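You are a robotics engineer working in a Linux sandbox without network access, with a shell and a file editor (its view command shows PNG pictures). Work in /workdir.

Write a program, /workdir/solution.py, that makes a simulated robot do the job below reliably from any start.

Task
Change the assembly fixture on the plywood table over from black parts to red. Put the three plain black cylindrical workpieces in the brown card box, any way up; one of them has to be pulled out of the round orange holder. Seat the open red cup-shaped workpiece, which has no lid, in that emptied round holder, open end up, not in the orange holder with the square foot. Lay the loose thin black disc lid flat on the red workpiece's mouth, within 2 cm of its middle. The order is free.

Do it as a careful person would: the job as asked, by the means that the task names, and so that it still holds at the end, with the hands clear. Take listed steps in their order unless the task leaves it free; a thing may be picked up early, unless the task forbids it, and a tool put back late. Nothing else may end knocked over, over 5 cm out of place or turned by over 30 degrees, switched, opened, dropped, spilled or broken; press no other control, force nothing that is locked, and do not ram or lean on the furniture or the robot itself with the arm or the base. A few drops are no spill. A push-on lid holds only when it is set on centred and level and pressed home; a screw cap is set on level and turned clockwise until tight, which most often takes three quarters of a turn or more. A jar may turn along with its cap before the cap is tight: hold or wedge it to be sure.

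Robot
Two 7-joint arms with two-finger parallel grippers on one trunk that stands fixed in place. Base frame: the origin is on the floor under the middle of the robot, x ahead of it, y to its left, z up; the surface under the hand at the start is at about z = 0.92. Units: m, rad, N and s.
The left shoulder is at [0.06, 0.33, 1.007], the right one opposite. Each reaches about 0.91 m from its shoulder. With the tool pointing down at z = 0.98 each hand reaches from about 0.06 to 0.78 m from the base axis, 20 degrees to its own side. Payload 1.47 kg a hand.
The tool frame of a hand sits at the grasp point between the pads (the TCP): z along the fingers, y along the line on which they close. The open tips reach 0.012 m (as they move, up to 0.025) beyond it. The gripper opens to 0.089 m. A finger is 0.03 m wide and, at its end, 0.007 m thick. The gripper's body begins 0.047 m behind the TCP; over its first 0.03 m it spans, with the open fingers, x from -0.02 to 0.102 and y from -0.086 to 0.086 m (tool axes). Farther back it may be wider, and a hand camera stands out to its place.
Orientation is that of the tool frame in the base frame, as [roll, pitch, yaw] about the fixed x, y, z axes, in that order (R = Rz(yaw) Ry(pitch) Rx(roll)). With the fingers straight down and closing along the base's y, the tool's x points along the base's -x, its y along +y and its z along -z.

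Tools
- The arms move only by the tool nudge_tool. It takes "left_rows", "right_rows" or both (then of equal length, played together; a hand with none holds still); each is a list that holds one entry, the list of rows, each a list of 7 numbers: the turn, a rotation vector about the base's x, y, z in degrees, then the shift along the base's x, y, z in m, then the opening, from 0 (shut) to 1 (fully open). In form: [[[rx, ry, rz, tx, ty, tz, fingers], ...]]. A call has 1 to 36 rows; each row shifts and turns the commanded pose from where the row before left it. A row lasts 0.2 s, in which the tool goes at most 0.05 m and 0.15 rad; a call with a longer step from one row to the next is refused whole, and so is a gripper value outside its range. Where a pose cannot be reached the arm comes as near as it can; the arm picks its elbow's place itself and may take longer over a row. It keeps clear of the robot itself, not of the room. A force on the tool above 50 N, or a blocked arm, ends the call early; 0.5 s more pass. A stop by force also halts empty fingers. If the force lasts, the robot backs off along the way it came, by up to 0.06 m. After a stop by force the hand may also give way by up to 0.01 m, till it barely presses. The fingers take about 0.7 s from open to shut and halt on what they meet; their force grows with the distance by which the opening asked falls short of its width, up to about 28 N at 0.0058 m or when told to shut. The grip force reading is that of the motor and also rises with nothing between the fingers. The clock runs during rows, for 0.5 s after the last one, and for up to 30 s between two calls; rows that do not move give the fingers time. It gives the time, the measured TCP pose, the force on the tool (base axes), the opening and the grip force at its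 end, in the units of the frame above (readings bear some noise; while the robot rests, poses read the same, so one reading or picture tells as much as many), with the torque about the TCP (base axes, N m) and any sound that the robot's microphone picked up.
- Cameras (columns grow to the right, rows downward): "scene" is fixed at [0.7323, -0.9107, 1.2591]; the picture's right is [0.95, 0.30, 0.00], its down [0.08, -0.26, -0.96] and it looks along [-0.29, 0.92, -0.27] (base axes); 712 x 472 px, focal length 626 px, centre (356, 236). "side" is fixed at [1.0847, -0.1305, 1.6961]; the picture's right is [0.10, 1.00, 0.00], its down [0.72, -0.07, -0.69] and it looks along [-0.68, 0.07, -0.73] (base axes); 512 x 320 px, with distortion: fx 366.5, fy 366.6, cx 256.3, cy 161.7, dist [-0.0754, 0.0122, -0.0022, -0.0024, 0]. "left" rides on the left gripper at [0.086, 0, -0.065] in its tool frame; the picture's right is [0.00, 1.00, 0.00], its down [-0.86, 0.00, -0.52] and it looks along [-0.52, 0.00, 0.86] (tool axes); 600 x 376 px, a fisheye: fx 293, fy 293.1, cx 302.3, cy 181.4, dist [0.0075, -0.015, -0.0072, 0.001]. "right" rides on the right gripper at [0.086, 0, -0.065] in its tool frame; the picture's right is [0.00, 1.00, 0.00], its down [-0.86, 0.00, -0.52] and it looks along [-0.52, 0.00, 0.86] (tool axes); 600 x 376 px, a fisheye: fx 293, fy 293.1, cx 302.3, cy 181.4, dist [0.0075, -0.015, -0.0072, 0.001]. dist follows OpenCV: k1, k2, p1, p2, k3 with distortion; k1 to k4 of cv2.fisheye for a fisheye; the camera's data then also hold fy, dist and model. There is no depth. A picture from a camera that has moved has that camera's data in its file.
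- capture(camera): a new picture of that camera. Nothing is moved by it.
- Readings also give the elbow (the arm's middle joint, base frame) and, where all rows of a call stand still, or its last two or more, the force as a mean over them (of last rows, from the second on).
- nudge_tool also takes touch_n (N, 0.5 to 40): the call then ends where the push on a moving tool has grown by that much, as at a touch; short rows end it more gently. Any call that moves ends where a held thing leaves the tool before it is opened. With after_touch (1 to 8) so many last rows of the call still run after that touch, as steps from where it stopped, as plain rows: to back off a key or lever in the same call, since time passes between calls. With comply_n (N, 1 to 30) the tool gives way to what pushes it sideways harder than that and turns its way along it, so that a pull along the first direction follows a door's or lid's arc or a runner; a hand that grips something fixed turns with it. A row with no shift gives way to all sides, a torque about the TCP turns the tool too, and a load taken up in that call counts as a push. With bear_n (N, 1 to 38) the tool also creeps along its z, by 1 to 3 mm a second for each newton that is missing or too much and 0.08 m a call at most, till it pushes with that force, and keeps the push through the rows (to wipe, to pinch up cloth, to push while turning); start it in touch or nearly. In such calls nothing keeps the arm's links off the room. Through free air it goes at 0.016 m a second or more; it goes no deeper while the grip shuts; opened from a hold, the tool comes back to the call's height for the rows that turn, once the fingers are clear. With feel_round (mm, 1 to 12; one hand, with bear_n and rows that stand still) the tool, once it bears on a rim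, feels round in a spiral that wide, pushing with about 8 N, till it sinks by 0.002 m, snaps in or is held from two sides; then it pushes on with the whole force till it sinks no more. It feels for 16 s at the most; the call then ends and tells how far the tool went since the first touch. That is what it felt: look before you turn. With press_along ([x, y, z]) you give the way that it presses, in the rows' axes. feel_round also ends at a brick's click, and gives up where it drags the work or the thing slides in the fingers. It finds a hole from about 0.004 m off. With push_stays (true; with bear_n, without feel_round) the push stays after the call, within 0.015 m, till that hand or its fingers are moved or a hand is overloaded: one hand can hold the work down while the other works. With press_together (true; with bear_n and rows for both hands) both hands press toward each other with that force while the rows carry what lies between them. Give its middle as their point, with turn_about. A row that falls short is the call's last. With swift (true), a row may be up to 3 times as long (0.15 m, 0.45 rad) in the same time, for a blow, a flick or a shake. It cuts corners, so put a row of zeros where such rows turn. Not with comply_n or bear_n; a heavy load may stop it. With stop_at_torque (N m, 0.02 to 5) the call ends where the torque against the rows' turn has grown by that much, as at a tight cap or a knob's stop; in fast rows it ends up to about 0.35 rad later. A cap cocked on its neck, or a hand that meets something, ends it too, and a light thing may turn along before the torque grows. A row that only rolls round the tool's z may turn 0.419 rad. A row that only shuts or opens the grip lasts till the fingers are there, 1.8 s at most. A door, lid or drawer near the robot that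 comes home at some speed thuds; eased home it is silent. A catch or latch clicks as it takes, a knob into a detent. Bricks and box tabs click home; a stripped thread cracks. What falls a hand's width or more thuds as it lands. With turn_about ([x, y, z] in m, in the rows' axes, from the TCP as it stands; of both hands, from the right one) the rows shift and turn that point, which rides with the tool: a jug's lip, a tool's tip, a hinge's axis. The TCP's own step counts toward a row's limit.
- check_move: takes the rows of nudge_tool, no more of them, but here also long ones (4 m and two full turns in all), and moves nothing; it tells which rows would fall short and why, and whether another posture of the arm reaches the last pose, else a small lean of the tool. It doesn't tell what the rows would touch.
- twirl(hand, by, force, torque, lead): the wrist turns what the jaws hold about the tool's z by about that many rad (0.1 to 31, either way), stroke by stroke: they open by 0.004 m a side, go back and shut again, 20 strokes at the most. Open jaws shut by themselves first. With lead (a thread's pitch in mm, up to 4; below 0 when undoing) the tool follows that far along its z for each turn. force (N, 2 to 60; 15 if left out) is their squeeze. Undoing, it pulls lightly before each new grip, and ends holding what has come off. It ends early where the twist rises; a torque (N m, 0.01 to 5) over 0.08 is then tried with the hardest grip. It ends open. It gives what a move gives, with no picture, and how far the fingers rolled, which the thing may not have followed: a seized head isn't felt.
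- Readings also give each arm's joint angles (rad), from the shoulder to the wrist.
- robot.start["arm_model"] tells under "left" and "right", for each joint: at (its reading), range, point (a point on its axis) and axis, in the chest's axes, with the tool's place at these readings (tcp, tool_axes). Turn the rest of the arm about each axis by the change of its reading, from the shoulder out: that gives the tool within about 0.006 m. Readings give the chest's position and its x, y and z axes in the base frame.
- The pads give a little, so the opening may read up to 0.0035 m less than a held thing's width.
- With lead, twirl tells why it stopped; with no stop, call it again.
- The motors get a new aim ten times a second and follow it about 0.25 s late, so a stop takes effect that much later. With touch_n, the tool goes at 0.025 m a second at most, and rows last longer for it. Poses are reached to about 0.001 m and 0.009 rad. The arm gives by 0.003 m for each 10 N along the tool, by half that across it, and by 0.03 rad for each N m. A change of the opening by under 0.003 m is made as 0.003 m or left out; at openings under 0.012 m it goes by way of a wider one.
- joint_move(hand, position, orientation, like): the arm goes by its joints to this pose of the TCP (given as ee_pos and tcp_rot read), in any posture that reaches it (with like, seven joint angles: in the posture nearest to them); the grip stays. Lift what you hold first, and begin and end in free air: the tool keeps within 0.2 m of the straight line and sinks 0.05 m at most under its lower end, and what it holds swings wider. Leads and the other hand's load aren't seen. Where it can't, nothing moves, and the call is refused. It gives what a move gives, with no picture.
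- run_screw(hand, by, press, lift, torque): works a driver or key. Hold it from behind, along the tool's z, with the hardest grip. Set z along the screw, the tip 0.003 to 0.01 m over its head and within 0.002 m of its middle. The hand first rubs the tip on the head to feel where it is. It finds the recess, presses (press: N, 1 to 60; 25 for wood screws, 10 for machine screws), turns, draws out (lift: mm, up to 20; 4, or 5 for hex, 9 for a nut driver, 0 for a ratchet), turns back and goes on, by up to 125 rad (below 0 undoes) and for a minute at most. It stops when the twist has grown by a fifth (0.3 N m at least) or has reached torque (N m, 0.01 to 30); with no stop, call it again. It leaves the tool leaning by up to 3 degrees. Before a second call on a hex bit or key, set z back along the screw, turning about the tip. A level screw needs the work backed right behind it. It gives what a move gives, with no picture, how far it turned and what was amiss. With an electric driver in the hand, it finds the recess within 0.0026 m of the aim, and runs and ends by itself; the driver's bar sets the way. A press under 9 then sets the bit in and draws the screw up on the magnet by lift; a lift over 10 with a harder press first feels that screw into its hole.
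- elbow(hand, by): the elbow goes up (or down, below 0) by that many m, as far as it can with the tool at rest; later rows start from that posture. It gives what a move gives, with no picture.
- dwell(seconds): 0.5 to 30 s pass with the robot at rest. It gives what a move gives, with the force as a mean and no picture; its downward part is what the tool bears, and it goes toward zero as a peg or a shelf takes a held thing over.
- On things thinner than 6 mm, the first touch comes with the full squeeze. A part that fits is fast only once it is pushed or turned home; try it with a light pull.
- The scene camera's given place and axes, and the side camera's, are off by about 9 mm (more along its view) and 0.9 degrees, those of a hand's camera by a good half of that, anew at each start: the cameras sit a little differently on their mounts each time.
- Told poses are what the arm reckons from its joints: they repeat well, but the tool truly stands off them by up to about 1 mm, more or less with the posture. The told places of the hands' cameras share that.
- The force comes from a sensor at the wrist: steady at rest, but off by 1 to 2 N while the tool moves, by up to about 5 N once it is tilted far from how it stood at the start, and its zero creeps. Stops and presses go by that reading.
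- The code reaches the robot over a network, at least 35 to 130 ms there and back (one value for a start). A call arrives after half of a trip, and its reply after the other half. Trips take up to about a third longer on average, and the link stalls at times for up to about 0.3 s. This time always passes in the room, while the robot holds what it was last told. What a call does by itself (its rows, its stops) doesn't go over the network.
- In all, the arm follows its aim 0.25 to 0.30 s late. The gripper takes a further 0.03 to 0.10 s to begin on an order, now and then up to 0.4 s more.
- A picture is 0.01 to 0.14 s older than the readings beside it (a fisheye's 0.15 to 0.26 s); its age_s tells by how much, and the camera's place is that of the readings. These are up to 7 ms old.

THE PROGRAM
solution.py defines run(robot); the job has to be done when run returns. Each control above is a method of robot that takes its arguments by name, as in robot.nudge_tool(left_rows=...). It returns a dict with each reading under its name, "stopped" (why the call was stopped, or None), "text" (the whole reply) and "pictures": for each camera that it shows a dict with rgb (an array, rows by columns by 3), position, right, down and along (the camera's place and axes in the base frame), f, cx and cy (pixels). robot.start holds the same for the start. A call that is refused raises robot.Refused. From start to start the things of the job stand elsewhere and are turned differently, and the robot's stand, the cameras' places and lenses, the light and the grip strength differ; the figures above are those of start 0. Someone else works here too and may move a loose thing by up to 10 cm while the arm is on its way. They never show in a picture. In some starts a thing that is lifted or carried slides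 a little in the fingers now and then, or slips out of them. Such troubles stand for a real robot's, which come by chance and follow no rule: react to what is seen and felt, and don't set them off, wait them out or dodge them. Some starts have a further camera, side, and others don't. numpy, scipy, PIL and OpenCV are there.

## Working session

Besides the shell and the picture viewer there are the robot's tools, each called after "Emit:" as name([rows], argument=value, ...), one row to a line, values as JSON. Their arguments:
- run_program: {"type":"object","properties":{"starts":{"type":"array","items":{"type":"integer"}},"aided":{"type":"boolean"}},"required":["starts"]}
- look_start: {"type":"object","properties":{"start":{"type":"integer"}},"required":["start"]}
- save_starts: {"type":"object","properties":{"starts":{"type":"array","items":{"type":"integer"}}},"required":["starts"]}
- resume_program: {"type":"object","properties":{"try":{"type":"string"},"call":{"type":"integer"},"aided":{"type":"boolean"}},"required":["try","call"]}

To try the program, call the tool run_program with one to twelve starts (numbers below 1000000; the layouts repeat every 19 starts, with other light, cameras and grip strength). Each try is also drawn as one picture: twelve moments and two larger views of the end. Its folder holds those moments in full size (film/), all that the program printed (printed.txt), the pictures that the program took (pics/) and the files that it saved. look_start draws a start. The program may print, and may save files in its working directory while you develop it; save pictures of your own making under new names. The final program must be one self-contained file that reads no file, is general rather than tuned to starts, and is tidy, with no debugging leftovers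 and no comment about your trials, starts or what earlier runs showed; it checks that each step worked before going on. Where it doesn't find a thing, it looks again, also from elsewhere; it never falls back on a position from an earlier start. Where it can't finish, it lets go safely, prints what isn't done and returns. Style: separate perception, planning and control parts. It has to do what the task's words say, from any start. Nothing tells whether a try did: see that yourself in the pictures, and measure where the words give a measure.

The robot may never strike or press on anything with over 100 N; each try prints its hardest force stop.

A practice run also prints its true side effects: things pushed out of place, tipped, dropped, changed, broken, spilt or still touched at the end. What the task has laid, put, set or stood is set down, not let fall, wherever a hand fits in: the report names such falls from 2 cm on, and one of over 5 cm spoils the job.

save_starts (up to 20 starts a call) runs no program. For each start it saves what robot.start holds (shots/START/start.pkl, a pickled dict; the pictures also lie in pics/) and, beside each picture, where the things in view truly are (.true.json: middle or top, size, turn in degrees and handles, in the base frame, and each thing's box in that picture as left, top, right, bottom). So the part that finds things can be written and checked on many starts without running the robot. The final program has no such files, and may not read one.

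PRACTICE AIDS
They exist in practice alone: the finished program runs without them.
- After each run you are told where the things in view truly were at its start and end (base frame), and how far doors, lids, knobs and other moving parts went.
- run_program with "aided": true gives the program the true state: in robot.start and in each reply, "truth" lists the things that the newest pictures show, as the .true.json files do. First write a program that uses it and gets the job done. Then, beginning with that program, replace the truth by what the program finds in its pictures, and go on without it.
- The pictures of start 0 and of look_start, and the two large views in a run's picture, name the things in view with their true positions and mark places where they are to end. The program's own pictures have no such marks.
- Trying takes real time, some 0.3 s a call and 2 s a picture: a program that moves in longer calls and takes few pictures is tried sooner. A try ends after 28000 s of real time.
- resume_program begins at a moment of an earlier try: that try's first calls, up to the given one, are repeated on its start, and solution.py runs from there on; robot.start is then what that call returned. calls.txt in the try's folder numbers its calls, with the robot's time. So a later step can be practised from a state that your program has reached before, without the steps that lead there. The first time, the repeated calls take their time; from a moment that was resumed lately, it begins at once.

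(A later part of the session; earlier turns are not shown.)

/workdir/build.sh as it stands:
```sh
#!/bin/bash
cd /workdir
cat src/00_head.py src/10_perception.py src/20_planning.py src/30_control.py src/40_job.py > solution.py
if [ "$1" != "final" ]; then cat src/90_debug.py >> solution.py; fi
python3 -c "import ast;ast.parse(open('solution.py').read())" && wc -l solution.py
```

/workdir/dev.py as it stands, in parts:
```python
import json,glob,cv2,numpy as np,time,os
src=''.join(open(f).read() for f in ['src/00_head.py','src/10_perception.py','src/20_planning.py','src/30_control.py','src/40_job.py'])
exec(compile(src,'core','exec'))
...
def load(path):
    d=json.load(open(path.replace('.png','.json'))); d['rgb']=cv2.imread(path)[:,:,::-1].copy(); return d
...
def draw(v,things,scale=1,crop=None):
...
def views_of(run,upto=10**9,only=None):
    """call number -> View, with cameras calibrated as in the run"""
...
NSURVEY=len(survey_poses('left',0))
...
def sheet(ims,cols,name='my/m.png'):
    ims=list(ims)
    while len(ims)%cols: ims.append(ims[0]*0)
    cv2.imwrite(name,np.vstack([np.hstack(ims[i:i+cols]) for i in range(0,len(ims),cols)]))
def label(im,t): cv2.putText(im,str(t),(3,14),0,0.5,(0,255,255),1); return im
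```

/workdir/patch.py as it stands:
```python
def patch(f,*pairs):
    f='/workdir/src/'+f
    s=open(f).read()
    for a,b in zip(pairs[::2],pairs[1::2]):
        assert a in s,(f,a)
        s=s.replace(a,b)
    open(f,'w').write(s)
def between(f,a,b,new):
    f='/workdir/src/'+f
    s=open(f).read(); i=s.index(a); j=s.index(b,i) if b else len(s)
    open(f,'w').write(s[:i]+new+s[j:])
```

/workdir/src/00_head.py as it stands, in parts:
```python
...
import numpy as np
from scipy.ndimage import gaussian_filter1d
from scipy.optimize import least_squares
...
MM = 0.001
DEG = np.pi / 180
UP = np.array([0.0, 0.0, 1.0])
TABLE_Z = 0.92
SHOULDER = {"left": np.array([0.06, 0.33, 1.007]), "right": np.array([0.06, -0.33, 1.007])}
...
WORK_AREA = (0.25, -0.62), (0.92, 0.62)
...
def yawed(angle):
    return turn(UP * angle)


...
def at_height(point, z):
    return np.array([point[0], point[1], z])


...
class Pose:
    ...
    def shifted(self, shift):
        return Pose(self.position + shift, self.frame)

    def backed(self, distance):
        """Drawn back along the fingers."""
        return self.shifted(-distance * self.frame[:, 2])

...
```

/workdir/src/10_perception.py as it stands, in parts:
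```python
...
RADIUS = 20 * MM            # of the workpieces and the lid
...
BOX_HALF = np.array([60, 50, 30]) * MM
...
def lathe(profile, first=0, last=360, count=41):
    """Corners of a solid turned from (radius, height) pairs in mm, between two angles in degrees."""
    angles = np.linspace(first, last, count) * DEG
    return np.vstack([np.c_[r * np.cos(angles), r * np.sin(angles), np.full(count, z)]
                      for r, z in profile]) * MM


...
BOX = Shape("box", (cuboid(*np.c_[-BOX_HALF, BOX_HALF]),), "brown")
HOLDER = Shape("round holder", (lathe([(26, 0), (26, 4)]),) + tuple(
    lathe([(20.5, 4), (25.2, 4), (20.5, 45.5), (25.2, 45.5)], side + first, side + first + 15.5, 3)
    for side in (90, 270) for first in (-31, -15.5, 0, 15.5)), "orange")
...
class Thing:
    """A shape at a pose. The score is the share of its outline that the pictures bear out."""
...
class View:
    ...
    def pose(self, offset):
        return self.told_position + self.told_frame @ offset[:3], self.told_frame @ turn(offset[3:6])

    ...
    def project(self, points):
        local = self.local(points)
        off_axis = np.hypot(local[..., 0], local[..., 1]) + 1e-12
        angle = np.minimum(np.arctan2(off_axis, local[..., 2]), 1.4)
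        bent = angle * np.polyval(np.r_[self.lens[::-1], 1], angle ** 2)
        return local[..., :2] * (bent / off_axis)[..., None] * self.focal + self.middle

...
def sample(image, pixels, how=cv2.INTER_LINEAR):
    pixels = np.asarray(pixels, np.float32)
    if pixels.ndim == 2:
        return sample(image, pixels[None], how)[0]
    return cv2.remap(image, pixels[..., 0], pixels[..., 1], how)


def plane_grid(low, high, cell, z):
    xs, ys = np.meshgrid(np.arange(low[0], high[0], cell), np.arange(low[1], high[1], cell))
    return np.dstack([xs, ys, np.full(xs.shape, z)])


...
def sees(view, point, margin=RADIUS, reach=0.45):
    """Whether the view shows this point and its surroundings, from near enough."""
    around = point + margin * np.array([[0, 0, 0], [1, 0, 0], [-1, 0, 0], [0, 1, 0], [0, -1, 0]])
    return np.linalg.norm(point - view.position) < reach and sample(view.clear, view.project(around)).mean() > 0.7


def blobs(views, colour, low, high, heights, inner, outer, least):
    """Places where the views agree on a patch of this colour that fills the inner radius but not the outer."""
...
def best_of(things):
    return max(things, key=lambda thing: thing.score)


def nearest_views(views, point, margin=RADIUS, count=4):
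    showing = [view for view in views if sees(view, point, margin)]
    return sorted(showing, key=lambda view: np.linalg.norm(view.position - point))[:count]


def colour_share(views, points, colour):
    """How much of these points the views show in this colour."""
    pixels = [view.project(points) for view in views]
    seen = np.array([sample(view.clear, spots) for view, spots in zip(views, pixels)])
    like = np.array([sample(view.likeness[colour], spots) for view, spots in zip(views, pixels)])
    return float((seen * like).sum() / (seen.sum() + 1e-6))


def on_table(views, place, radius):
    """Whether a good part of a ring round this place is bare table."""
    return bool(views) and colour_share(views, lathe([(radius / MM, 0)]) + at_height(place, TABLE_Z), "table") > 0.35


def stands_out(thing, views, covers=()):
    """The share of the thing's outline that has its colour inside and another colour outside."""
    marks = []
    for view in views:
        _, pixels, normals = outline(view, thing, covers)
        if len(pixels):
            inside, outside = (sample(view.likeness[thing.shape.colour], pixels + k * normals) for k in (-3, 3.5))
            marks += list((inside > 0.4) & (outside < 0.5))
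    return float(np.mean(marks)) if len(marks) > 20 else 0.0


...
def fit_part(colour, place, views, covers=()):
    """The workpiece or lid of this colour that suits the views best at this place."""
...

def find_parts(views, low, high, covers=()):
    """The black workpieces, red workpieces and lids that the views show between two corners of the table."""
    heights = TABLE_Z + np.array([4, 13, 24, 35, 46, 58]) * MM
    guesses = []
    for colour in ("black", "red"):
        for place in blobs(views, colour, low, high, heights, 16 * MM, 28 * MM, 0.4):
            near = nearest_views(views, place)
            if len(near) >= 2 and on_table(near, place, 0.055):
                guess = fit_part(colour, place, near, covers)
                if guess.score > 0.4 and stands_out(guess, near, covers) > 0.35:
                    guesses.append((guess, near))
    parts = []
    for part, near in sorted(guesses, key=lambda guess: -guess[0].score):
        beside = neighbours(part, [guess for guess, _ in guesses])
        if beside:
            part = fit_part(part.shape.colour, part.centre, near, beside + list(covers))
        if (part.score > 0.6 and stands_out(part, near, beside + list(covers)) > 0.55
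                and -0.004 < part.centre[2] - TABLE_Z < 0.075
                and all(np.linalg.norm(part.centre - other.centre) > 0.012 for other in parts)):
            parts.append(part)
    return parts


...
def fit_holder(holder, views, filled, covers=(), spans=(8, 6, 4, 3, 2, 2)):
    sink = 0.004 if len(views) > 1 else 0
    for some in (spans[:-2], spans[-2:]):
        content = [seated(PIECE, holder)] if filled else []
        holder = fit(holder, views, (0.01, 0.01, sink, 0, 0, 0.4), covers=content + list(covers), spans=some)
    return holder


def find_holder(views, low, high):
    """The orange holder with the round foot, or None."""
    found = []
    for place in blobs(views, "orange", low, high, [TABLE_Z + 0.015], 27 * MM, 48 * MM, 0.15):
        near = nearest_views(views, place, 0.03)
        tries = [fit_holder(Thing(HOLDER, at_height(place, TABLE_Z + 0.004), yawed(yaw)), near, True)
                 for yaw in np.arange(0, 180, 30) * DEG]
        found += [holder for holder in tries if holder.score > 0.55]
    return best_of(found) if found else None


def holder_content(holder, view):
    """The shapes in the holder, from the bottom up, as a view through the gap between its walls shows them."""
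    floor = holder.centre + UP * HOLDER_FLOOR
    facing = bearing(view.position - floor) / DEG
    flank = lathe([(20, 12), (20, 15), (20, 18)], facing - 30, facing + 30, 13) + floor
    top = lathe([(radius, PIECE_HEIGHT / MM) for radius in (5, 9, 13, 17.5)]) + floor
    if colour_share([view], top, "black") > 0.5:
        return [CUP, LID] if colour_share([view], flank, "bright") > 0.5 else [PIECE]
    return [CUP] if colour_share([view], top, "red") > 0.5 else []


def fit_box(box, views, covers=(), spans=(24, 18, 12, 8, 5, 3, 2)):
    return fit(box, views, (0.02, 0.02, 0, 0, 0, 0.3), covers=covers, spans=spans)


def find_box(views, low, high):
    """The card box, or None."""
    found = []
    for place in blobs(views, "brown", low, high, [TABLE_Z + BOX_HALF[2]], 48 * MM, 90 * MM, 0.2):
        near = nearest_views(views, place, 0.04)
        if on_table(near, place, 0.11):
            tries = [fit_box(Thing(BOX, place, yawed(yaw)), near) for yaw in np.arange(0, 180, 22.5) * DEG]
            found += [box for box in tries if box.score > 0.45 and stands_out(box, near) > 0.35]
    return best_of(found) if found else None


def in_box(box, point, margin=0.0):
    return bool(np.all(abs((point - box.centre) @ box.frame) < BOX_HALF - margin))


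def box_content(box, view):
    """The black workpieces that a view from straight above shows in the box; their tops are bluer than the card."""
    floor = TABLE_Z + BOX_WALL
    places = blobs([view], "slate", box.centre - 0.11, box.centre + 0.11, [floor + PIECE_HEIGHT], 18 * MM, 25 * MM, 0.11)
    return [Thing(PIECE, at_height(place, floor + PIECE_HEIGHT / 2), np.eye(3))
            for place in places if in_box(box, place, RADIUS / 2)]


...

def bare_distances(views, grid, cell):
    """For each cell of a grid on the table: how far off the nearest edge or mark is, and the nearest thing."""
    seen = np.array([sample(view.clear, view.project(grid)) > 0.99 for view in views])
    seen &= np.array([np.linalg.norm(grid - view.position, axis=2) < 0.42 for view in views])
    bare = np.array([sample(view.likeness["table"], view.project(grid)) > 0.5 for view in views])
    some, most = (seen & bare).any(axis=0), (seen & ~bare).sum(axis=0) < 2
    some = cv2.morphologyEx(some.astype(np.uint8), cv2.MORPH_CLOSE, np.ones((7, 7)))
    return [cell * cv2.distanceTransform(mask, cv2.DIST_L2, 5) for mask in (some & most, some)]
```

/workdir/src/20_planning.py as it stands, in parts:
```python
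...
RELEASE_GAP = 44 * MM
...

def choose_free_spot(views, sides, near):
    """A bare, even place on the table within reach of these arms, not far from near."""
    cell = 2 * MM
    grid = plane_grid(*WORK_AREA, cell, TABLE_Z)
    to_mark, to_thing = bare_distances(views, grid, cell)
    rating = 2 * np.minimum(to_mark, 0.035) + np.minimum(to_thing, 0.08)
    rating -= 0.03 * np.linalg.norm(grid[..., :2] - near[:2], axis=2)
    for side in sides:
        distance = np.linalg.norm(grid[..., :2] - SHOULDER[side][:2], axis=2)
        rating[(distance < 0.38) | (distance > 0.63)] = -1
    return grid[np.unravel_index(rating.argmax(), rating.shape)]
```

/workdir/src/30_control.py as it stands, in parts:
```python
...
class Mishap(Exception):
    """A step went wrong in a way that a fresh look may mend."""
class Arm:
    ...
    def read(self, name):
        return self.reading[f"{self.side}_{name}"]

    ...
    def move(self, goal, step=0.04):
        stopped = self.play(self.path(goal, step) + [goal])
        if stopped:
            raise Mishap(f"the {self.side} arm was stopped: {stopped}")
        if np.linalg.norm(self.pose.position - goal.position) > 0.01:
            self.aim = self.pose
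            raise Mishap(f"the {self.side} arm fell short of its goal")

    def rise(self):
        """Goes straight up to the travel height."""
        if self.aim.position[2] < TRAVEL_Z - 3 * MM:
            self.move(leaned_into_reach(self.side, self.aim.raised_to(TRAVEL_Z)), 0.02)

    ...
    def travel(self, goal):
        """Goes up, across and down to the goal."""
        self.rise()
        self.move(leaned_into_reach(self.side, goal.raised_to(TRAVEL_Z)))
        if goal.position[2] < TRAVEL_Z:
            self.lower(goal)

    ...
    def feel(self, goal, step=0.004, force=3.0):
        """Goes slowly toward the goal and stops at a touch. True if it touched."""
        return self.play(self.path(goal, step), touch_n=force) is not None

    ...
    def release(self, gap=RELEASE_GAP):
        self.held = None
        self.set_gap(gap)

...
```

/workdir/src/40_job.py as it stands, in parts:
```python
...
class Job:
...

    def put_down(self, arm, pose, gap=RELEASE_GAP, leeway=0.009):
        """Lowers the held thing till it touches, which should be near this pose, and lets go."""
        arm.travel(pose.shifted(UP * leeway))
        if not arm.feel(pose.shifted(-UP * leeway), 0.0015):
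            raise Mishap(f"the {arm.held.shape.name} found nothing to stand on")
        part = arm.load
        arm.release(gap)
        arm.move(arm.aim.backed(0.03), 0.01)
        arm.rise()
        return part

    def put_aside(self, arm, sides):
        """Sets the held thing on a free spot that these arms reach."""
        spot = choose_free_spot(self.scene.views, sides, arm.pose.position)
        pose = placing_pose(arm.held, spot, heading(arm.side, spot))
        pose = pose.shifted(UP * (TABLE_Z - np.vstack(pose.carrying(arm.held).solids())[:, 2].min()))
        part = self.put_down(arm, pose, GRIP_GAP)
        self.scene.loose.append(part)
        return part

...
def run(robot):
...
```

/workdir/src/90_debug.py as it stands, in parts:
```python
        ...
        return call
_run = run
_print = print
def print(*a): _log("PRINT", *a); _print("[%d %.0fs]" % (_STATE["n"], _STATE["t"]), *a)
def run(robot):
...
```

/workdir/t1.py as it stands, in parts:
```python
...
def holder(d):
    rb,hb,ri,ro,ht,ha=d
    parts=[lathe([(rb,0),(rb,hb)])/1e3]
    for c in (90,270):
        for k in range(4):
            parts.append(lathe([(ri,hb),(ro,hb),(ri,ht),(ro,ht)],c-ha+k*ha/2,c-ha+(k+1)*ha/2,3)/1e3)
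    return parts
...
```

View /workdir/runs/006_start0/film.png

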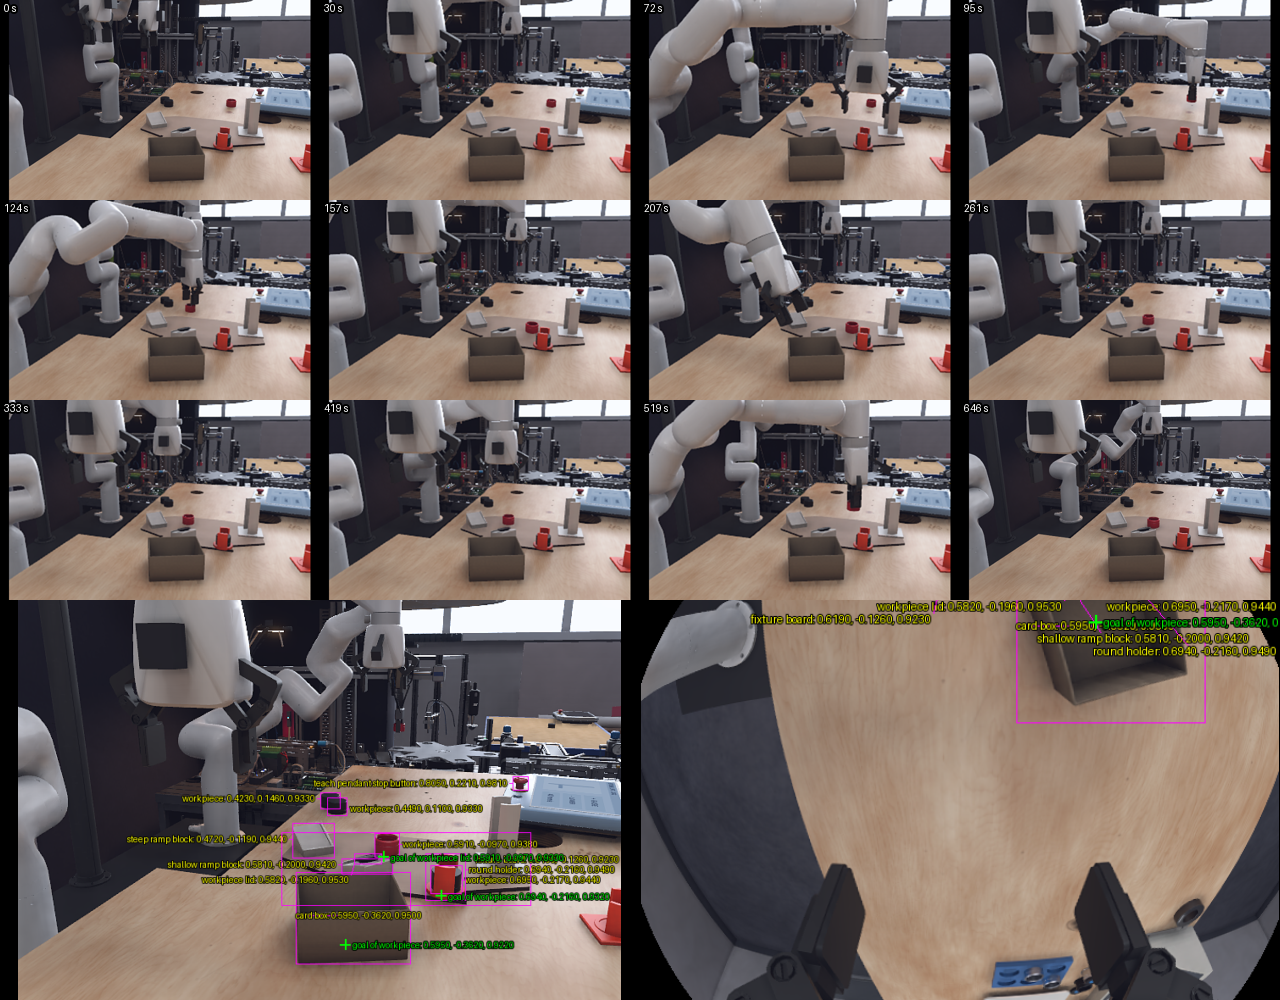

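```bash
cd /workdir && grep -E "^181.*find_parts" runs/006_start0/log.txt | cut -c1-330; python3 - <<'EOF'
exec(open('patch.py').read())
between('40_job.py','    def put_down(','    def put_aside','''    def put_down(self, arm, pose, gap=RELEASE_GAP):
        """Lowers the held thing till it touches, which should be near this pose, and lets go."""
        arm.travel(pose.shifted(UP * 0.012))
        if not arm.feel(pose.shifted(-UP * 0.008), 0.002):
            raise Mishap(f"the {arm.held.shape.name} found nothing to stand on")
        part = arm.load
        arm.release(gap)
        arm.move(arm.aim.backed(0.03), 0.01)
        arm.rise()
        return part

''')
patch('10_perception.py','''            for place in places if in_box(box, place, RADIUS / 2)]''','''            for place in places if in_box(box, place, 0.8 * RADIUS)
            and colour_share([view], lathe([(5, 0), (12, 0)]) + place, "slate") > 0.5]''')
patch('90_debug.py','_run = run\n','_run = run\nROUNDS = 3\n')
EOF
python3 t9.py | head -1; ./build.sh
```

```text
181 297.9 find_parts [lid[ 581.9 -196.8  955. ] tilt17.5@139 yaw1.1 s0.88, black[424.  144.  932.1] tilt0.0@0 yaw0.0 s0.90, black[449.6 108.9 932.6] tilt0.0@0 yaw0.0 s0.84, red w[570.8 -75.8 939.5] tilt0.0@0 yaw0.0 s0.74]
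[array([ 0.6 , -0.36,  0.94])] []
1323 solution.py
```

Emit:
run_program(starts=[1,2,3])

```text
start 1: the program ran to its end; ended at 355 s after 228 calls; force stops 0; side effects: none; picture: runs/007_start1/film.png
truly, at the start (base frame, m): workpiece middle [0.373, 0.196, 0.933], turned 0.0 degrees; card box top [0.545, -0.312, 0.922], turned 21.0 degrees; workpiece middle [0.399, 0.16, 0.933], turned 50.0 degrees; workpiece middle [0.645, -0.168, 0.944], turned 0.0 degrees; workpiece middle [0.487, 0.321, 0.932], turned 166.0 degrees; round holder top [0.645, -0.168, 0.932], turned 0.0 degrees; workpiece lid middle [0.532, -0.146, 0.953], turned 140.0 degrees; steep ramp block middle [0.422, -0.069, 0.944], turned -52.0 degrees; shallow ramp block middle [0.531, -0.15, 0.942], turned 140.0 degrees; card box middle [0.545, -0.312, 0.95], turned 21.0 degrees; fixture board middle [0.569, -0.076, 0.923], turned 0.0 degrees; round holder middle [0.645, -0.168, 0.949], turned 4.0 degrees
truly, at the end (base frame, m): workpiece middle [0.559, -0.332, 0.936], turned -33.0 degrees; card box top [0.545, -0.312, 0.922], turned 21.0 degrees; workpiece middle [0.515, -0.323, 0.936], turned 87.0 degrees; workpiece middle [0.546, -0.29, 0.936], turned -156.0 degrees; workpiece middle [0.645, -0.168, 0.944], turned -164.0 degrees; round holder top [0.646, -0.168, 0.932], turned 1.0 degrees; workpiece lid middle [0.645, -0.168, 0.959], turned -93.0 degrees; card box middle [0.545, -0.312, 0.95], turned 21.0 degrees; shallow ramp block middle [0.531, -0.15, 0.942], turned 140.0 degrees; teach pendant stop button middle [0.755, 0.271, 0.981], slid to 0.0 (shut 0.0, open 0.008); round holder middle [0.646, -0.168, 0.949], turned 5.0 degrees
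truly, parts that move: teach pendant stop button slides from 0 (shut) to 8 (open) mm: 0 at the start, 0 to 0 on the way, 0 at the end; teach pendant power button slides from 0 (shut) to 3 (open) mm: -0 at the start, -0 to -0 on the way, -0 at the end; teach pendant raise button slides from 0 (shut) to 3 (open) mm: -0 at the start, -0 to -0 on the way, -0 at the end; teach pendant lower button slides from 0 (shut) to 3 (open) mm: -0 at the start, -0 to -0 on the way, -0 at the end
[228 355s] Done.

start 2: the program ran to its end; ended at 363 s after 201 calls; force stops 0; side effects: lid ramp doesn't lie flat; picture: runs/007_start2/film.png
truly, at the start (base frame, m): workpiece middle [0.423, 0.196, 0.933], turned 0.0 degrees; card box top [0.595, -0.312, 0.922], turned 21.0 degrees; workpiece middle [0.449, 0.16, 0.933], turned 50.0 degrees; workpiece middle [0.695, -0.168, 0.944], turned 0.0 degrees; workpiece middle [0.635, 0.241, 0.932], turned -36.0 degrees; round holder top [0.695, -0.168, 0.932], turned 0.0 degrees; workpiece lid middle [0.582, -0.146, 0.953], turned 140.0 degrees; steep ramp block middle [0.472, -0.069, 0.944], turned -52.0 degrees; shallow ramp block middle [0.581, -0.15, 0.942], turned 140.0 degrees; card box middle [0.595, -0.312, 0.95], turned 21.0 degrees; fixture board middle [0.619, -0.076, 0.923], turned 0.0 degrees; round holder middle [0.695, -0.168, 0.949], turned 4.0 degrees
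truly, at the end (base frame, m): workpiece middle [0.613, -0.332, 0.936], turned -27.0 degrees; card box top [0.595, -0.312, 0.922], turned 21.0 degrees; workpiece middle [0.565, -0.323, 0.936], turned 70.0 degrees; workpiece middle [0.593, -0.292, 0.936], turned -157.0 degrees; workpiece middle [0.501, 0.153, 0.932], turned 169.0 degrees; round holder top [0.695, -0.168, 0.932], turned 0.0 degrees; workpiece lid middle [0.582, -0.146, 0.953], turned 140.0 degrees; card box middle [0.595, -0.312, 0.95], turned 21.0 degrees; shallow ramp block middle [0.581, -0.15, 0.942], turned 140.0 degrees; teach pendant raise button middle [0.815, 0.363, 0.967], slid to -0.0 (shut 0.0, open 0.003); teach pendant power button middle [0.811, 0.323, 0.967], slid to -0.0 (shut 0.0, open 0.003); teach pendant stop button middle [0.805, 0.271, 0.981], slid to 0.0 (shut 0.0, open 0.008); round holder middle [0.695, -0.168, 0.949], turned 4.0 degrees; teach pendant lower button middle [0.799, 0.219, 0.967], slid to -0.0 (shut 0.0, open 0.003); steep ramp block middle [0.472, -0.069, 0.944], turned -52.0 degrees
truly, parts that move: teach pendant raise button slides from 0 (shut) to 3 (open) mm: -0 at the start, -0 to -0 on the way, -0 at the end; teach pendant power button slides from 0 (shut) to 3 (open) mm: -0 at the start, -0 to -0 on the way, -0 at the end; teach pendant stop button slides from 0 (shut) to 8 (open) mm: 0 at the start, 0 to 0 on the way, 0 at the end; teach pendant lower button slides from 0 (shut) to 3 (open) mm: -0 at the start, -0 to -0 on the way, -0 at the end; rotary table turns from 0 (shut) to 360 (open) degrees: 0 at the start, 0 to 0 on the way, 0 at the end; front placer finger slides from 0 (shut) to 11 (open) mm: -0 at the start, -0 to -0 on the way, -0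 at the end
[115 200s] Looking again: the red workpiece is not where it was.
[167 296s] Looking again: the red workpiece slipped out of the fingers.
[200 358s] Looking again: the box is not where it was.
[201 363s] Not done: the three black workpieces are not all in the box; the red workpiece is not in the round holder; the lid is not on the red workpiece.

start 3: the program ran to its end; ended at 340 s after 214 calls; force stops 0; side effects: none; picture: runs/007_start3/film.png
truly, at the start (base frame, m): workpiece middle [0.423, 0.196, 0.933], turned 0.0 degrees; card box top [0.595, -0.312, 0.922], turned 21.0 degrees; workpiece middle [0.449, 0.16, 0.933], turned 50.0 degrees; workpiece middle [0.695, -0.168, 0.944], turned 0.0 degrees; workpiece middle [0.721, 0.273, 0.932], turned 146.0 degrees; round holder top [0.695, -0.168, 0.932], turned 0.0 degrees; workpiece lid middle [0.582, -0.146, 0.953], turned 140.0 degrees; steep ramp block middle [0.472, -0.069, 0.944], turned -52.0 degrees; shallow ramp block middle [0.581, -0.15, 0.942], turned 140.0 degrees; card box middle [0.595, -0.312, 0.95], turned 21.0 degrees; fixture board middle [0.619, -0.076, 0.923], turned 0.0 degrees
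truly, at the end (base frame, m): workpiece middle [0.611, -0.33, 0.936], turned -26.0 degrees; card box top [0.595, -0.312, 0.922], turned 21.0 degrees; workpiece middle [0.566, -0.323, 0.936], turned 72.0 degrees; workpiece middle [0.596, -0.288, 0.936], turned -149.0 degrees; workpiece middle [0.696, -0.169, 0.944], turned 177.0 degrees; round holder top [0.696, -0.169, 0.932], turned 0.0 degrees; workpiece lid middle [0.696, -0.169, 0.959], turned -90.0 degrees; card box middle [0.595, -0.312, 0.95], turned 21.0 degrees; shallow ramp block middle [0.581, -0.15, 0.942], turned 140.0 degrees; teach pendant raise button middle [0.815, 0.363, 0.967], slid to -0.0 (shut 0.0, open 0.003); teach pendant power button middle [0.811, 0.323, 0.967], slid to -0.0 (shut 0.0, open 0.003); teach pendant stop button middle [0.805, 0.271, 0.981], slid to 0.0 (shut 0.0, open 0.008); round holder middle [0.696, -0.169, 0.949], turned 4.0 degrees; teach pendant lower button middle [0.799, 0.219, 0.967], slid to -0.0 (shut 0.0, open 0.003); steep ramp block middle [0.472, -0.069, 0.944], turned -52.0 degrees
truly, parts that move: teach pendant raise button slides from 0 (shut) to 3 (open) mm: -0 at the start, -0 to -0 on the way, -0 at the end; teach pendant power button slides from 0 (shut) to 3 (open) mm: -0 at the start, -0 to -0 on the way, -0 at the end; teach pendant stop button slides from 0 (shut) to 8 (open) mm: 0 at the start, 0 to 0 on the way, 0 at the end; teach pendant lower button slides from 0 (shut) to 3 (open) mm: -0 at the start, -0 to -0 on the way, -0 at the end
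[214 340s] Done.
```

```bash
cd /workdir; grep -v -E " feel | settle |STOP stopped in row .* changed" runs/007_start2/log.txt | cut -c1-200 | sed -n '26,80p'
```

```text
 84 152.3 refit black[449.7 159.4 932.5] tilt0.0@0 yaw0.0 s0.79
 87 156.3 refit black[449.2 159.5 931.9] tilt0.0@0 yaw0.0 s0.86
 94 165.0 r grip  -> None F [1.2 0.1 1.6] T [ 50.  60. -10.] gap 39.6 P[449.6 159.6 956. ] black[ 0.   0.  23.5] tilt0.4@-73 yaw-1.0 s0.79
 97 168.2 fit_held black[-0.7  0.2 24.1] tilt0.9@-24 yaw-1.0 s0.61
 99 171.6 fit_box box[ 596.1 -312.   950. ] tilt0.0@0 yaw20.8 s0.78
 99 171.6 choose_box_slot [[ 564.3 -324.1  950. ], 1.934]
107 185.0 fit_box box[ 595.4 -312.1  950. ] tilt0.0@0 yaw21.0 s0.78
107 185.0 box_content [black[ 614.  -332.1  935.5] tilt0.0@0 yaw0.0 s0.00, black[ 593.4 -290.9  935.5] tilt0.0@0 yaw0.0 s0.00, black[ 565.2 -324.4  935.5] tilt0.0@0 yaw0.0 s0.00]
107 185.0 choose_grip None
107 185.0 choose_grip [0.828, -2.507, 0.000]
107 185.0 choose_grip None
112 195.5 refit red w[635.2 242.7 932. ] tilt0.0@0 yaw0.0 s0.99
115 199.6 refit None
115 199.6 PRINT Looking again: the red workpiece is not where it was.
145 238.5 find_holder round[ 696.4 -167.1  926.4] tilt0.0@0 yaw-3.8 s0.79
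145 238.5 find_box box[ 595.7 -312.1  950. ] tilt0.0@0 yaw21.1 s0.58
145 238.5 find_parts [lid[ 581.5 -145.9  955.3] tilt16.4@138 yaw0.8 s0.88, red w[634.1 299.2 929.8] tilt0.0@0 yaw0.0 s0.83]
147 255.8 fit_box box[ 595.5 -312.1  950. ] tilt0.0@0 yaw21.1 s0.74
147 255.8 box_content [black[ 614.1 -332.1  935.5] tilt0.0@0 yaw0.0 s0.00, black[ 593.5 -290.9  935.5] tilt0.0@0 yaw0.0 s0.00, black[ 565.2 -324.3  935.5] tilt0.0@0 yaw0.0 s0.00]
147 255.8 choose_grip [1.463, -1.637, 0.000]
151 262.1 holder_content []
151 262.1 fit_holder round[ 695.7 -168.1  927.4] tilt0.0@0 yaw-2.4 s0.78
151 262.1 choose_grip None
151 262.1 choose_grip [1.581, 2.303, 0.000]
151 262.1 choose_grip None
156 277.3 refit red w[632.8 298.3 932.4] tilt0.0@0 yaw0.0 s0.97
159 281.3 refit red w[632.9 298.3 932.3] tilt0.0@0 yaw0.0 s0.96
163 287.1 l grip  -> None F [ 0.7 -0.1  0.2] T [ 20. 110.   0.] gap 38.8 P[632.6 298.2 955.4] red w[-0.2  0.  23. ] tilt0.4@62 yaw132.3 s0.97
166 290.2 fit_held red w[-0.3  1.3 23.2] tilt3.2@6 yaw132.3 s1.00
166 290.2 choose_free_spot [486. 134. 920.]
167 295.5 STOP stopped in row 21 (left hand): the held thing left the tool; the commanded pose is now the measured one
167 295.5 PRINT Looking again: the red workpiece slipped out of the fingers.
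197 335.7 find_holder round[ 695.5 -167.4  927.4] tilt0.0@0 yaw177.6 s0.58
197 335.7 find_box box[576.  671.4 950. ] tilt0.0@0 yaw89.5 s0.63
197 335.7 find_parts [red w[500.1 154.6 931.7] tilt0.0@0 yaw0.0 s0.79]
200 357.7 fit_box box[577.8 677.7 950. ] tilt0.0@0 yaw90.1 s0.31
200 357.7 PRINT Looking again: the box is not where it was.
201 362.6 PRINT Not done: the three black workpieces are not all in the box; the red workpiece is not in the round holder; the lid is not on the red workpiece.
```

```bash
cd /workdir && grep -v -E "STOP" runs/007_start3/log.txt | sed 's/ F \[[^]]*\] T \[[^]]*\]//' | cut -c1-130 | tail -52
```

```text
138 240.8 r settle [-0.6  0.1  0.1] -> None gap 60.1 P[533.3  84.9 956.5] 
140 243.3 r grip  -> None gap 39.3 P[533.9  84.6 957.8] red w[ 0.1  0.  24.8] tilt0.4@-66 yaw41.3 s0.95
143 246.6 fit_held red w[-0.4  0.  24.6] tilt1.8@-12 yaw41.3 s1.00
143 246.6 choose_grip [0.385, 1.533, 0.000]
147 252.4 holder_content []
147 252.4 fit_holder round[ 696.2 -168.4  926.3] tilt0.0@0 yaw-1.9 s0.71
147 252.4 fit_held red w[-0.8  0.5 25.4] tilt4.7@-5 yaw41.4 s0.85
147 252.4 choose_grip [0.387, 1.538, 0.000]
149 255.2 r feel [ 0.2  0.3 -0.1] -> False gap 39.3 P[ 696.  -172.3 1018.4] red w[-0.8  0.5 25.4] tilt4.7@-5 yaw41.4 s0.85
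154 259.3 r settle [-0.5 -0.5 -0.4] -> None gap 39.3 P[ 695.3 -173.1 1018.1] red w[-0.8  0.5 25.4] tilt4.7@-5 yaw41.4 s0.85
155 261.1 r feel [0.1 0.2 1.2] -> False gap 39.3 P[ 695.9 -172.  1010.9] red w[-0.8  0.5 25.4] tilt4.7@-5 yaw41.4 s0.85
156 262.1 r settle [ 0.1  0.2 -0.2] -> None gap 39.3 P[ 695.9 -172.  1009.5] red w[-0.8  0.5 25.4] tilt4.7@-5 yaw41.4 s0.85
157 263.7 r feel [-0.1  0.6 -0.2] -> False gap 39.3 P[ 695.5 -175.6 1009.5] red w[-0.8  0.5 25.4] tilt4.7@-5 yaw41.4 s0.85
159 264.8 r feel [-0.4 -0.5 -0.6] -> False gap 39.3 P[ 695.3 -175.3 1007.9] red w[-0.8  0.5 25.4] tilt4.7@-5 yaw41.4 s0.85
160 265.8 r feel [-0.1 -0.4  0.4] -> False gap 39.3 P[ 695.6 -173.9 1007.6] red w[-0.8  0.5 25.4] tilt4.7@-5 yaw41.4 s0.85
161 267.0 r feel [ 0.3 -0.3  0.5] -> False gap 39.3 P[ 696.1 -172.6 1006.3] red w[-0.8  0.5 25.4] tilt4.7@-5 yaw41.4 s0.85
163 268.5 r feel [0.2 0.  0.3] -> False gap 39.3 P[ 696.  -169.6 1003.8] red w[-0.8  0.5 25.4] tilt4.7@-5 yaw41.4 s0.85
164 271.1 r feel [0.1 0.  0.1] -> False gap 39.3 P[ 695.9 -169.6  974.4] red w[-0.8  0.5 25.4] tilt4.7@-5 yaw41.4 s0.85
165 273.2 r feel [0.2 0.3 5.8] -> True gap 39.3 P[ 696.  -169.3  971.1] red w[-0.8  0.5 25.4] tilt4.7@-5 yaw41.4 s0.85
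168 275.7 choose_grip [0.387, 1.538, 0.000]
173 283.6 holder_content [red w]
173 283.6 fit_holder round[ 696.2 -168.3  926.9] tilt0.0@0 yaw-2.0 s0.78
173 283.6 choose_grip [0.316, 5.570, 0.000]
177 289.0 refit lid[ 582.3 -145.9  954.9] tilt17.8@138 yaw1.3 s0.98
179 292.7 r feel [ 0.7  0.4 -0.3] -> False gap 60.1 P[ 573.3 -136.7  995.5] 
180 292.7 refit lid[ 582.3 -146.2  955. ] tilt17.8@138 yaw1.3 s0.97
181 295.0 r feel [ 0.5 -0.2  0.1] -> False gap 60.1 P[ 578.1 -141.8  975. ] 
181 295.0 r settle [ 0.5 -0.2  0.1] -> None gap 60.1 P[ 578.1 -141.8  975. ] 
183 297.6 r grip  -> None gap 39.9 P[ 578.  -141.7  975.1] lid[-0.3  0.  21. ] tilt0.3@156 yaw-42.4 s0.98
186 300.6 fit_held lid[ 0.   0.  20.6] tilt0.5@168 yaw-42.4 s0.99
186 300.6 choose_grip [0.386, 1.536, 0.000]
190 306.4 holder_content [red w]
190 306.4 fit_holder round[ 696.5 -168.3  927.5] tilt0.0@0 yaw-2.3 s0.79
190 306.4 fit_held lid[ 0.1  0.2 20.4] tilt0.5@168 yaw-42.4 s1.00
190 306.4 choose_grip [0.384, 1.530, 0.000]
192 309.7 r feel [ 0.1 -0.2 -0.1] -> False gap 39.9 P[ 696.2 -172.2 1005.4] lid[ 0.1  0.2 20.4] tilt0.5@168 yaw-42.4 s1.00
193 309.7 r settle [ 0.1 -0.2 -0.1] -> None gap 39.9 P[ 696.2 -172.2 1005.4] lid[ 0.1  0.2 20.4] tilt0.5@168 yaw-42.4 s1.00
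194 312.0 r feel [ 0.2 -0.  -0.3] -> False gap 39.9 P[ 696.3 -171.4  994.2] lid[ 0.1  0.2 20.4] tilt0.5@168 yaw-42.4 s1.00
194 312.0 r settle [ 0.2 -0.  -0.3] -> None gap 39.9 P[ 696.3 -171.4  994.2] lid[ 0.1  0.2 20.4] tilt0.5@168 yaw-42.4 s1.00
195 313.4 r feel [ 0.3 -0.1  0.4] -> False gap 39.9 P[ 696.3 -175.5  994.9] lid[ 0.1  0.2 20.4] tilt0.5@168 yaw-42.4 s1.00
197 314.7 r feel [-0.4 -0.3 -0.1] -> False gap 39.9 P[ 695.6 -174.2  992.7] lid[ 0.1  0.2 20.4] tilt0.5@168 yaw-42.4 s1.00
198 315.9 r feel [-0.1  0.  -0.9] -> False gap 39.9 P[ 696.  -172.4  990.1] lid[ 0.1  0.2 20.4] tilt0.5@168 yaw-42.4 s1.00
199 317.1 r feel [ 0.4 -0.4  0.6] -> False gap 39.9 P[ 696.6 -171.4  989.6] lid[ 0.1  0.2 20.4] tilt0.5@168 yaw-42.4 s1.00
201 318.8 r feel [0.1 0.5 0.6] -> False gap 39.9 P[ 696.4 -167.7  986.6] lid[ 0.1  0.2 20.4] tilt0.5@168 yaw-42.4 s1.00
202 319.6 r feel [0.1 0.5 0.1] -> False gap 39.9 P[ 696.4 -167.7  984.1] lid[ 0.1  0.2 20.4] tilt0.5@168 yaw-42.4 s1.00
203 321.5 r feel [0.  0.4 6.5] -> True gap 39.9 P[ 696.3 -167.8  981.5] lid[ 0.1  0.2 20.4] tilt0.5@168 yaw-42.4 s1.00
206 324.2 choose_grip [0.384, 1.530, 0.000]
211 332.1 holder_content [red w, lid]
211 332.1 fit_holder round[ 696.6 -168.8  926.8] tilt0.0@0 yaw-2.6 s0.74
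213 336.1 fit_box box[ 596.2 -312.4  950. ] tilt0.0@0 yaw21.1 s0.99
213 336.1 box_content [black[ 614.8 -332.4  935.5] tilt0.0@0 yaw0.0 s0.00, black[ 596.8 -288.7  935.5] tilt0.0@0 yaw0.0 s0.00, bla
214 340.0 PRINT Done.
```

```bash
cd /workdir && cat > t9.py <<'EOF'
from dev import *
V=views_of('runs/007_start2',only=set(range(168,198)))
vs=[v for n,v in V.items() if n>=168]
h=Thing(HOLDER,np.array([.6957,-.168,.9275]),yawed(-3*DEG)); b=Thing(BOX,np.array([.5955,-.312,.95]),yawed(21*DEG))
sheet([cv2.resize(label(draw(v,[h,b]),'%s %s'%(v.side,(v.tool.position*1000).round())),None,fx=0.55,fy=0.55,interpolation=cv2.INTER_AREA) for v in vs],4)
for place in blobs(vs, "brown", *WORK_AREA, [TABLE_Z + BOX_HALF[2]], 48 * MM, 90 * MM, 0.2):
    near = nearest_views(vs, place, 0.04)
    if not near: continue
    tries = [fit_box(Thing(BOX, place, yawed(yaw)), near) for yaw in np.arange(0, 180, 22.5) * DEG]
    t=best_of(tries); print(place,len(near),on_table(near,place,0.11),t.centre,round(t.score,2),round(stands_out(t,near),2))
EOF
python3 t9.py
```

```text
[ 0.59 -0.31  0.95] 4 True [ 0.6  -0.31  0.95] 0.61 0.66
[0.78 0.12 0.95] 3 True [0.78 0.14 0.95] 0.14 0.18
[0.57 0.61 0.95] 1 True [0.58 0.67 0.95] 0.63 0.51
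[0.78 0.27 0.95] 2 True [0.77 0.27 0.95] 0.14 0.12
[ 0.35 -0.14  0.95] 4 True [ 0.32 -0.14  0.95] 0.33 0.32
[ 0.25 -0.28  0.95] 1 True [ 0.21 -0.32  0.95] 0.48 0.39
[0.78 0.35 0.95] 2 True [0.78 0.36 0.95] 0.32 0.15
[0.35 0.42 0.95] 1 True [0.32 0.43 0.95] 0.51 0.19
[0.52 0.38 0.95] 4 True [0.51 0.44 0.95] 0.15 0.12
[0.35 0.22 0.95] 3 True [0.32 0.22 0.95] 0.27 0.21
[0.35 0.12 0.95] 4 True [0.32 0.11 0.95] 0.26 0.27
[0.36 0.34 0.95] 2 True [0.31 0.37 0.95] 0.37 0.37
[ 0.56 -0.13  0.95] 4 True [ 0.56 -0.14  0.95] 0.08 0.09
```

View /workdir/my/m.png

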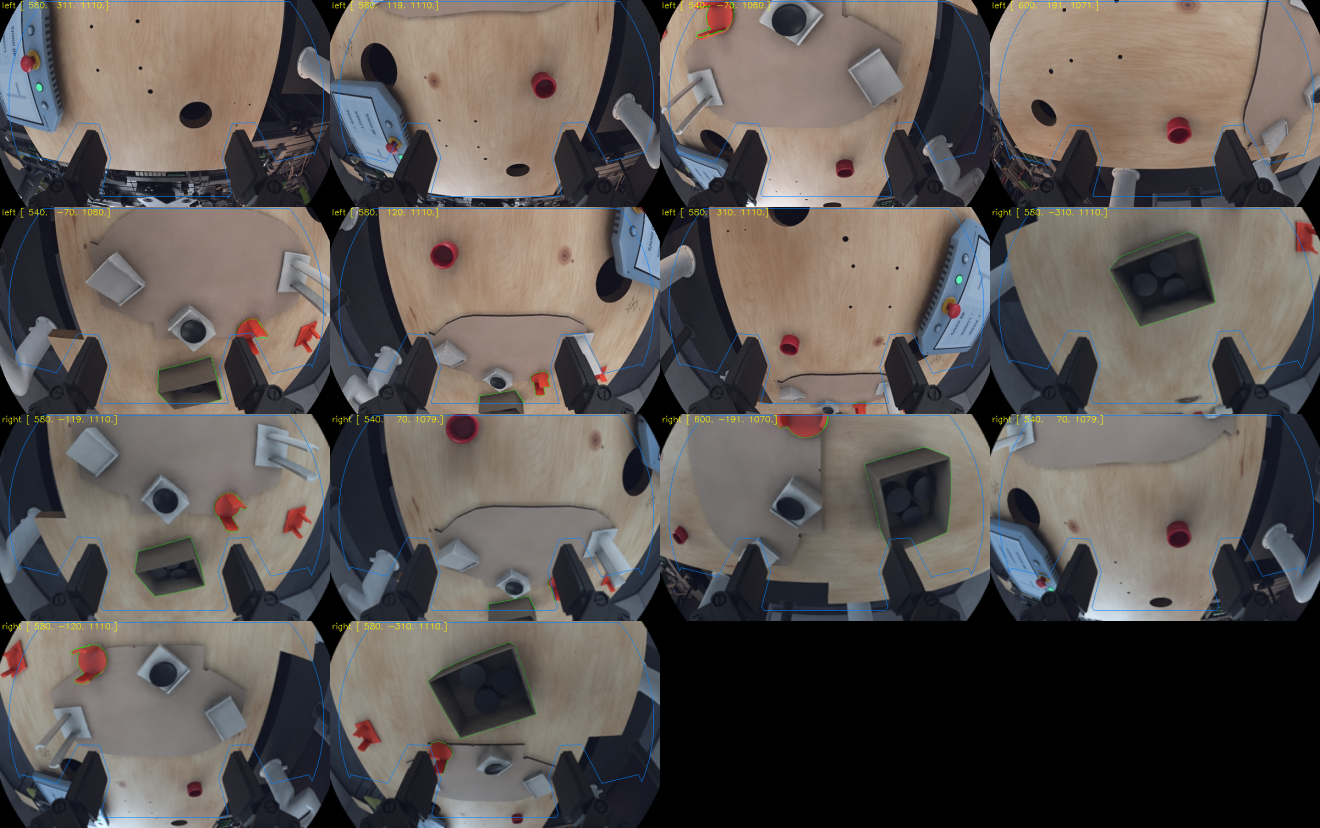

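```bash
cd /workdir && python3 - <<'EOF'
exec(open('patch.py').read())
between('10_perception.py','def on_table(','def stands_out','''class Table:
    """The table top as a survey shows it, in cells of a grid on its plane."""
    CELL = 2 * MM

    def __init__(self, views):
        self.grid = plane_grid(*WORK_AREA, self.CELL, TABLE_Z)
        pixels = [view.project(self.grid) for view in views]
        seen = np.array([(sample(view.clear, spots) > 0.99) & (np.linalg.norm(self.grid - view.position, axis=2) < 0.42)
                         for view, spots in zip(views, pixels)])
        bare = np.array([sample(view.likeness["table"], spots) > 0.5 for view, spots in zip(views, pixels)])
        free = (seen & bare).any(axis=0)
        self.to_mark = self.distances(free & ((seen & ~bare).sum(axis=0) < 2))    # edges and holes, too
        self.to_thing = self.distances(self.closed(free, 0.007))
        self.extent = binary_fill_holes(self.closed(~self.closed(~free, 0.008), 0.04))

    def distances(self, mask):
        return distance_transform_edt(mask) * self.CELL

    def closed(self, mask, radius):
        """The mask with its gaps of up to this radius filled."""
        return self.distances(self.distances(~mask) <= radius) > radius

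    def holds(self, place):
        column, row = np.round((place[:2] - self.grid[0, 0, :2]) / self.CELL).astype(int)
        return 0 <= row < self.extent.shape[0] and 0 <= column < self.extent.shape[1] and self.extent[row, column]


''')
between('10_perception.py','\n\ndef bare_distances',None,'')
between('10_perception.py','def nearest_views','def colour_share','''def nearest_views(views, point, margin=RADIUS):
    """The nearest views of the point, all of one camera if that has enough of them."""
    showing = sorted((view for view in views if sees(view, point, margin)),
                     key=lambda view: np.linalg.norm(view.position - point))
    own = [view for view in showing if view.camera is showing[0].camera]
    return (own if len(own) >= 3 else showing)[:4]


def sightings(views, table, colour, heights, inner, outer, least, margin=RADIUS):
    """The patches of this colour over the table that two views or more show, each with its nearest views."""
    places = [place for place in blobs(views, colour, *WORK_AREA, heights, inner, outer, least) if table.holds(place)]
    pairs = [(place, nearest_views(views, place, margin)) for place in places]
    return [(place, near) for place, near in pairs if len(near) >= 2]


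''')
between('10_perception.py','def find_parts','    parts = []','''def find_parts(views, table, covers=()):
    """The black workpieces, red workpieces and lids that the views show on the table."""
    heights = TABLE_Z + np.array([4, 13, 24, 35, 46, 58]) * MM
    guesses = []
    for colour in ("black", "red"):
        for place, near in sightings(views, table, colour, heights, 16 * MM, 28 * MM, 0.4):
            guess = fit_part(colour, place, near, covers)
            if guess.score > 0.4 and stands_out(guess, near, covers) > 0.35:
                guesses.append((guess, near))
''')
between('10_perception.py','def find_holder','def holder_content','''def find_holder(views, table):
    """The orange holder with the round foot, or None."""
    tries = [fit_holder(Thing(HOLDER, at_height(place, TABLE_Z + 0.004), yawed(yaw)), near, filled)
             for place, near in sightings(views, table, "orange", [TABLE_Z + 0.015], 27 * MM, 48 * MM, 0.15, 0.03)
             for yaw in np.arange(0, 180, 30) * DEG for filled in (True, False)]
    return best_of([holder for holder in tries if holder.score > 0.55])


''')
between('10_perception.py','def find_box','def in_box','''def find_box(views, table):
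    """The card box, or None."""
    tries = [fit_box(Thing(BOX, place, yawed(yaw)), near)
             for place, near in sightings(views, table, "brown", [TABLE_Z + BOX_HALF[2]], 48 * MM, 90 * MM, 0.3, 0.04)
             for yaw in np.arange(0, 180, 22.5) * DEG]
    return best_of([box for box in tries if box.score > 0.45])


''')
patch('10_perception.py','return max(things, key=lambda thing: thing.score)','return max(things, key=lambda thing: thing.score, default=None)')
patch('00_head.py','from scipy.ndimage import gaussian_filter1d','from scipy.ndimage import binary_fill_holes, distance_transform_edt, gaussian_filter1d')
between('20_planning.py','def choose_free_spot',None,'''def choose_free_spot(table, sides, near):
    """A bare, even place on the table within reach of these arms, not far from near."""
    rating = 2 * np.minimum(table.to_mark, 0.035) + np.minimum(table.to_thing, 0.08)
    rating -= 0.03 * np.linalg.norm(table.grid[..., :2] - near[:2], axis=2)
    for side in sides:
        distance = np.linalg.norm(table.grid[..., :2] - SHOULDER[side][:2], axis=2)
        rating[(distance < 0.38) | (distance > 0.63)] = -1
    return table.grid[np.unravel_index(rating.argmax(), rating.shape)]
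''')
EOF
cat > t10.py <<'EOF'
# survey evaluation over recorded runs:  t10.py run[:k] ...
from dev import *
import sys
def surveys(run):
    L=open(run+'/log.txt').read().split('\n'); ends=[int(l.split()[0]) for l in L if ' find_holder' in l]
    rec=pickle.load(open(run+'/rec.pkl','rb')); caps=[n for n,r in enumerate(rec) if r[0]=='capture']
    return [[n for n in caps if n<=e][-2*NSURVEY:] for e in ends]
if __name__=='__main__':
  tabs=[]
  for a in sys.argv[1:]:
    run,*k=a.split(':'); run=glob.glob('runs/'+run)[0]; S=surveys(run)
    for i,ns in enumerate(S):
        if k and str(i) not in k: continue
        V=views_of(run,only=set(ns)); vs=[V[n] for n in ns]; t0=time.time()
        T=Table(vs); h=find_holder(vs,T); t1=time.time()-t0; b=find_box(vs,T); t2=time.time()-t0; P=find_parts(vs,T)
        f=lambda t:'None' if t is None else '%s%s%s %.2f'%(t.shape.name[:3],(t.centre/MM).round().astype(int).tolist(),' t%d'%(t.tilt/DEG) if t.tilt>0.02 else '',t.score)
        print(run[5:],i,f(h),f(b),'|',' '.join(f(p) for p in P),'| %.0f %.0f %.0f s'%(t1,t2,time.time()-t0))
        tabs.append(np.dstack([T.extent*120,np.minimum(T.to_thing,0.08)*2500,np.minimum(T.to_mark,0.035)*7000]).astype(np.uint8).transpose(1,0,2)[::-1,::-1][::2,::2])
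  sheet(tabs,4)
EOF
python3 t10.py 007_start2 006_start0:1:2:4 007_start1 007_start3
```

```text
007_start2 0 rou[696, -167, 926] 0.89 box[596, -312, 950] 0.66 | red[635, 243, 933] 0.96 bla[424, 197, 932] 0.96 lid[582, -146, 955] t18 0.88 bla[449, 161, 932] 0.95 | 2 4 10 s
007_start2 1 rou[696, -167, 926] 0.79 box[596, -312, 950] 0.58 | lid[582, -146, 955] t16 0.88 red[634, 299, 930] 0.83 | 2 4 11 s
007_start2 2 rou[696, -167, 927] 0.84 box[595, -312, 950] 0.61 | lid[582, -143, 956] t19 0.95 red[501, 153, 933] 0.84 | 3 4 9 s
006_start0 1 rou[696, -219, 927] 0.92 box[595, -363, 950] 0.68 | red[654, -124, 939] t1 1.00 lid[582, -197, 956] t18 0.93 bla[450, 108, 932] 0.92 bla[424, 144, 932] 0.83 | 1 4 11 s
006_start0 2 rou[696, -219, 928] 0.89 box[595, -363, 950] 0.86 | red[570, -76, 938] 0.95 lid[582, -197, 955] t17 0.93 bla[424, 144, 933] 0.93 bla[450, 109, 933] 0.84 | 1 4 10 s
006_start0 4 rou[696, -219, 929] 0.73 box[595, -363, 950] 0.91 | red[571, -77, 939] 0.96 lid[582, -196, 954] t17 0.89 bla[449, 109, 933] 0.96 bla[423, 144, 932] 0.86 bla[696, -219, 945] 0.71 | 2 4 10 s
007_start1 0 rou[645, -169, 927] 0.93 box[545, -312, 950] 0.69 | lid[532, -146, 955] t18 0.94 red[488, 322, 932] 0.83 bla[375, 196, 931] 0.86 bla[401, 161, 933] 0.82 | 2 3 8 s
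007_start3 0 rou[696, -168, 927] 0.92 box[596, -312, 950] 0.82 | red[720, 275, 933] 0.99 lid[582, -146, 955] t18 0.96 bla[422, 196, 932] 0.95 bla[448, 161, 932] 0.97 | 1 4 9 s
```

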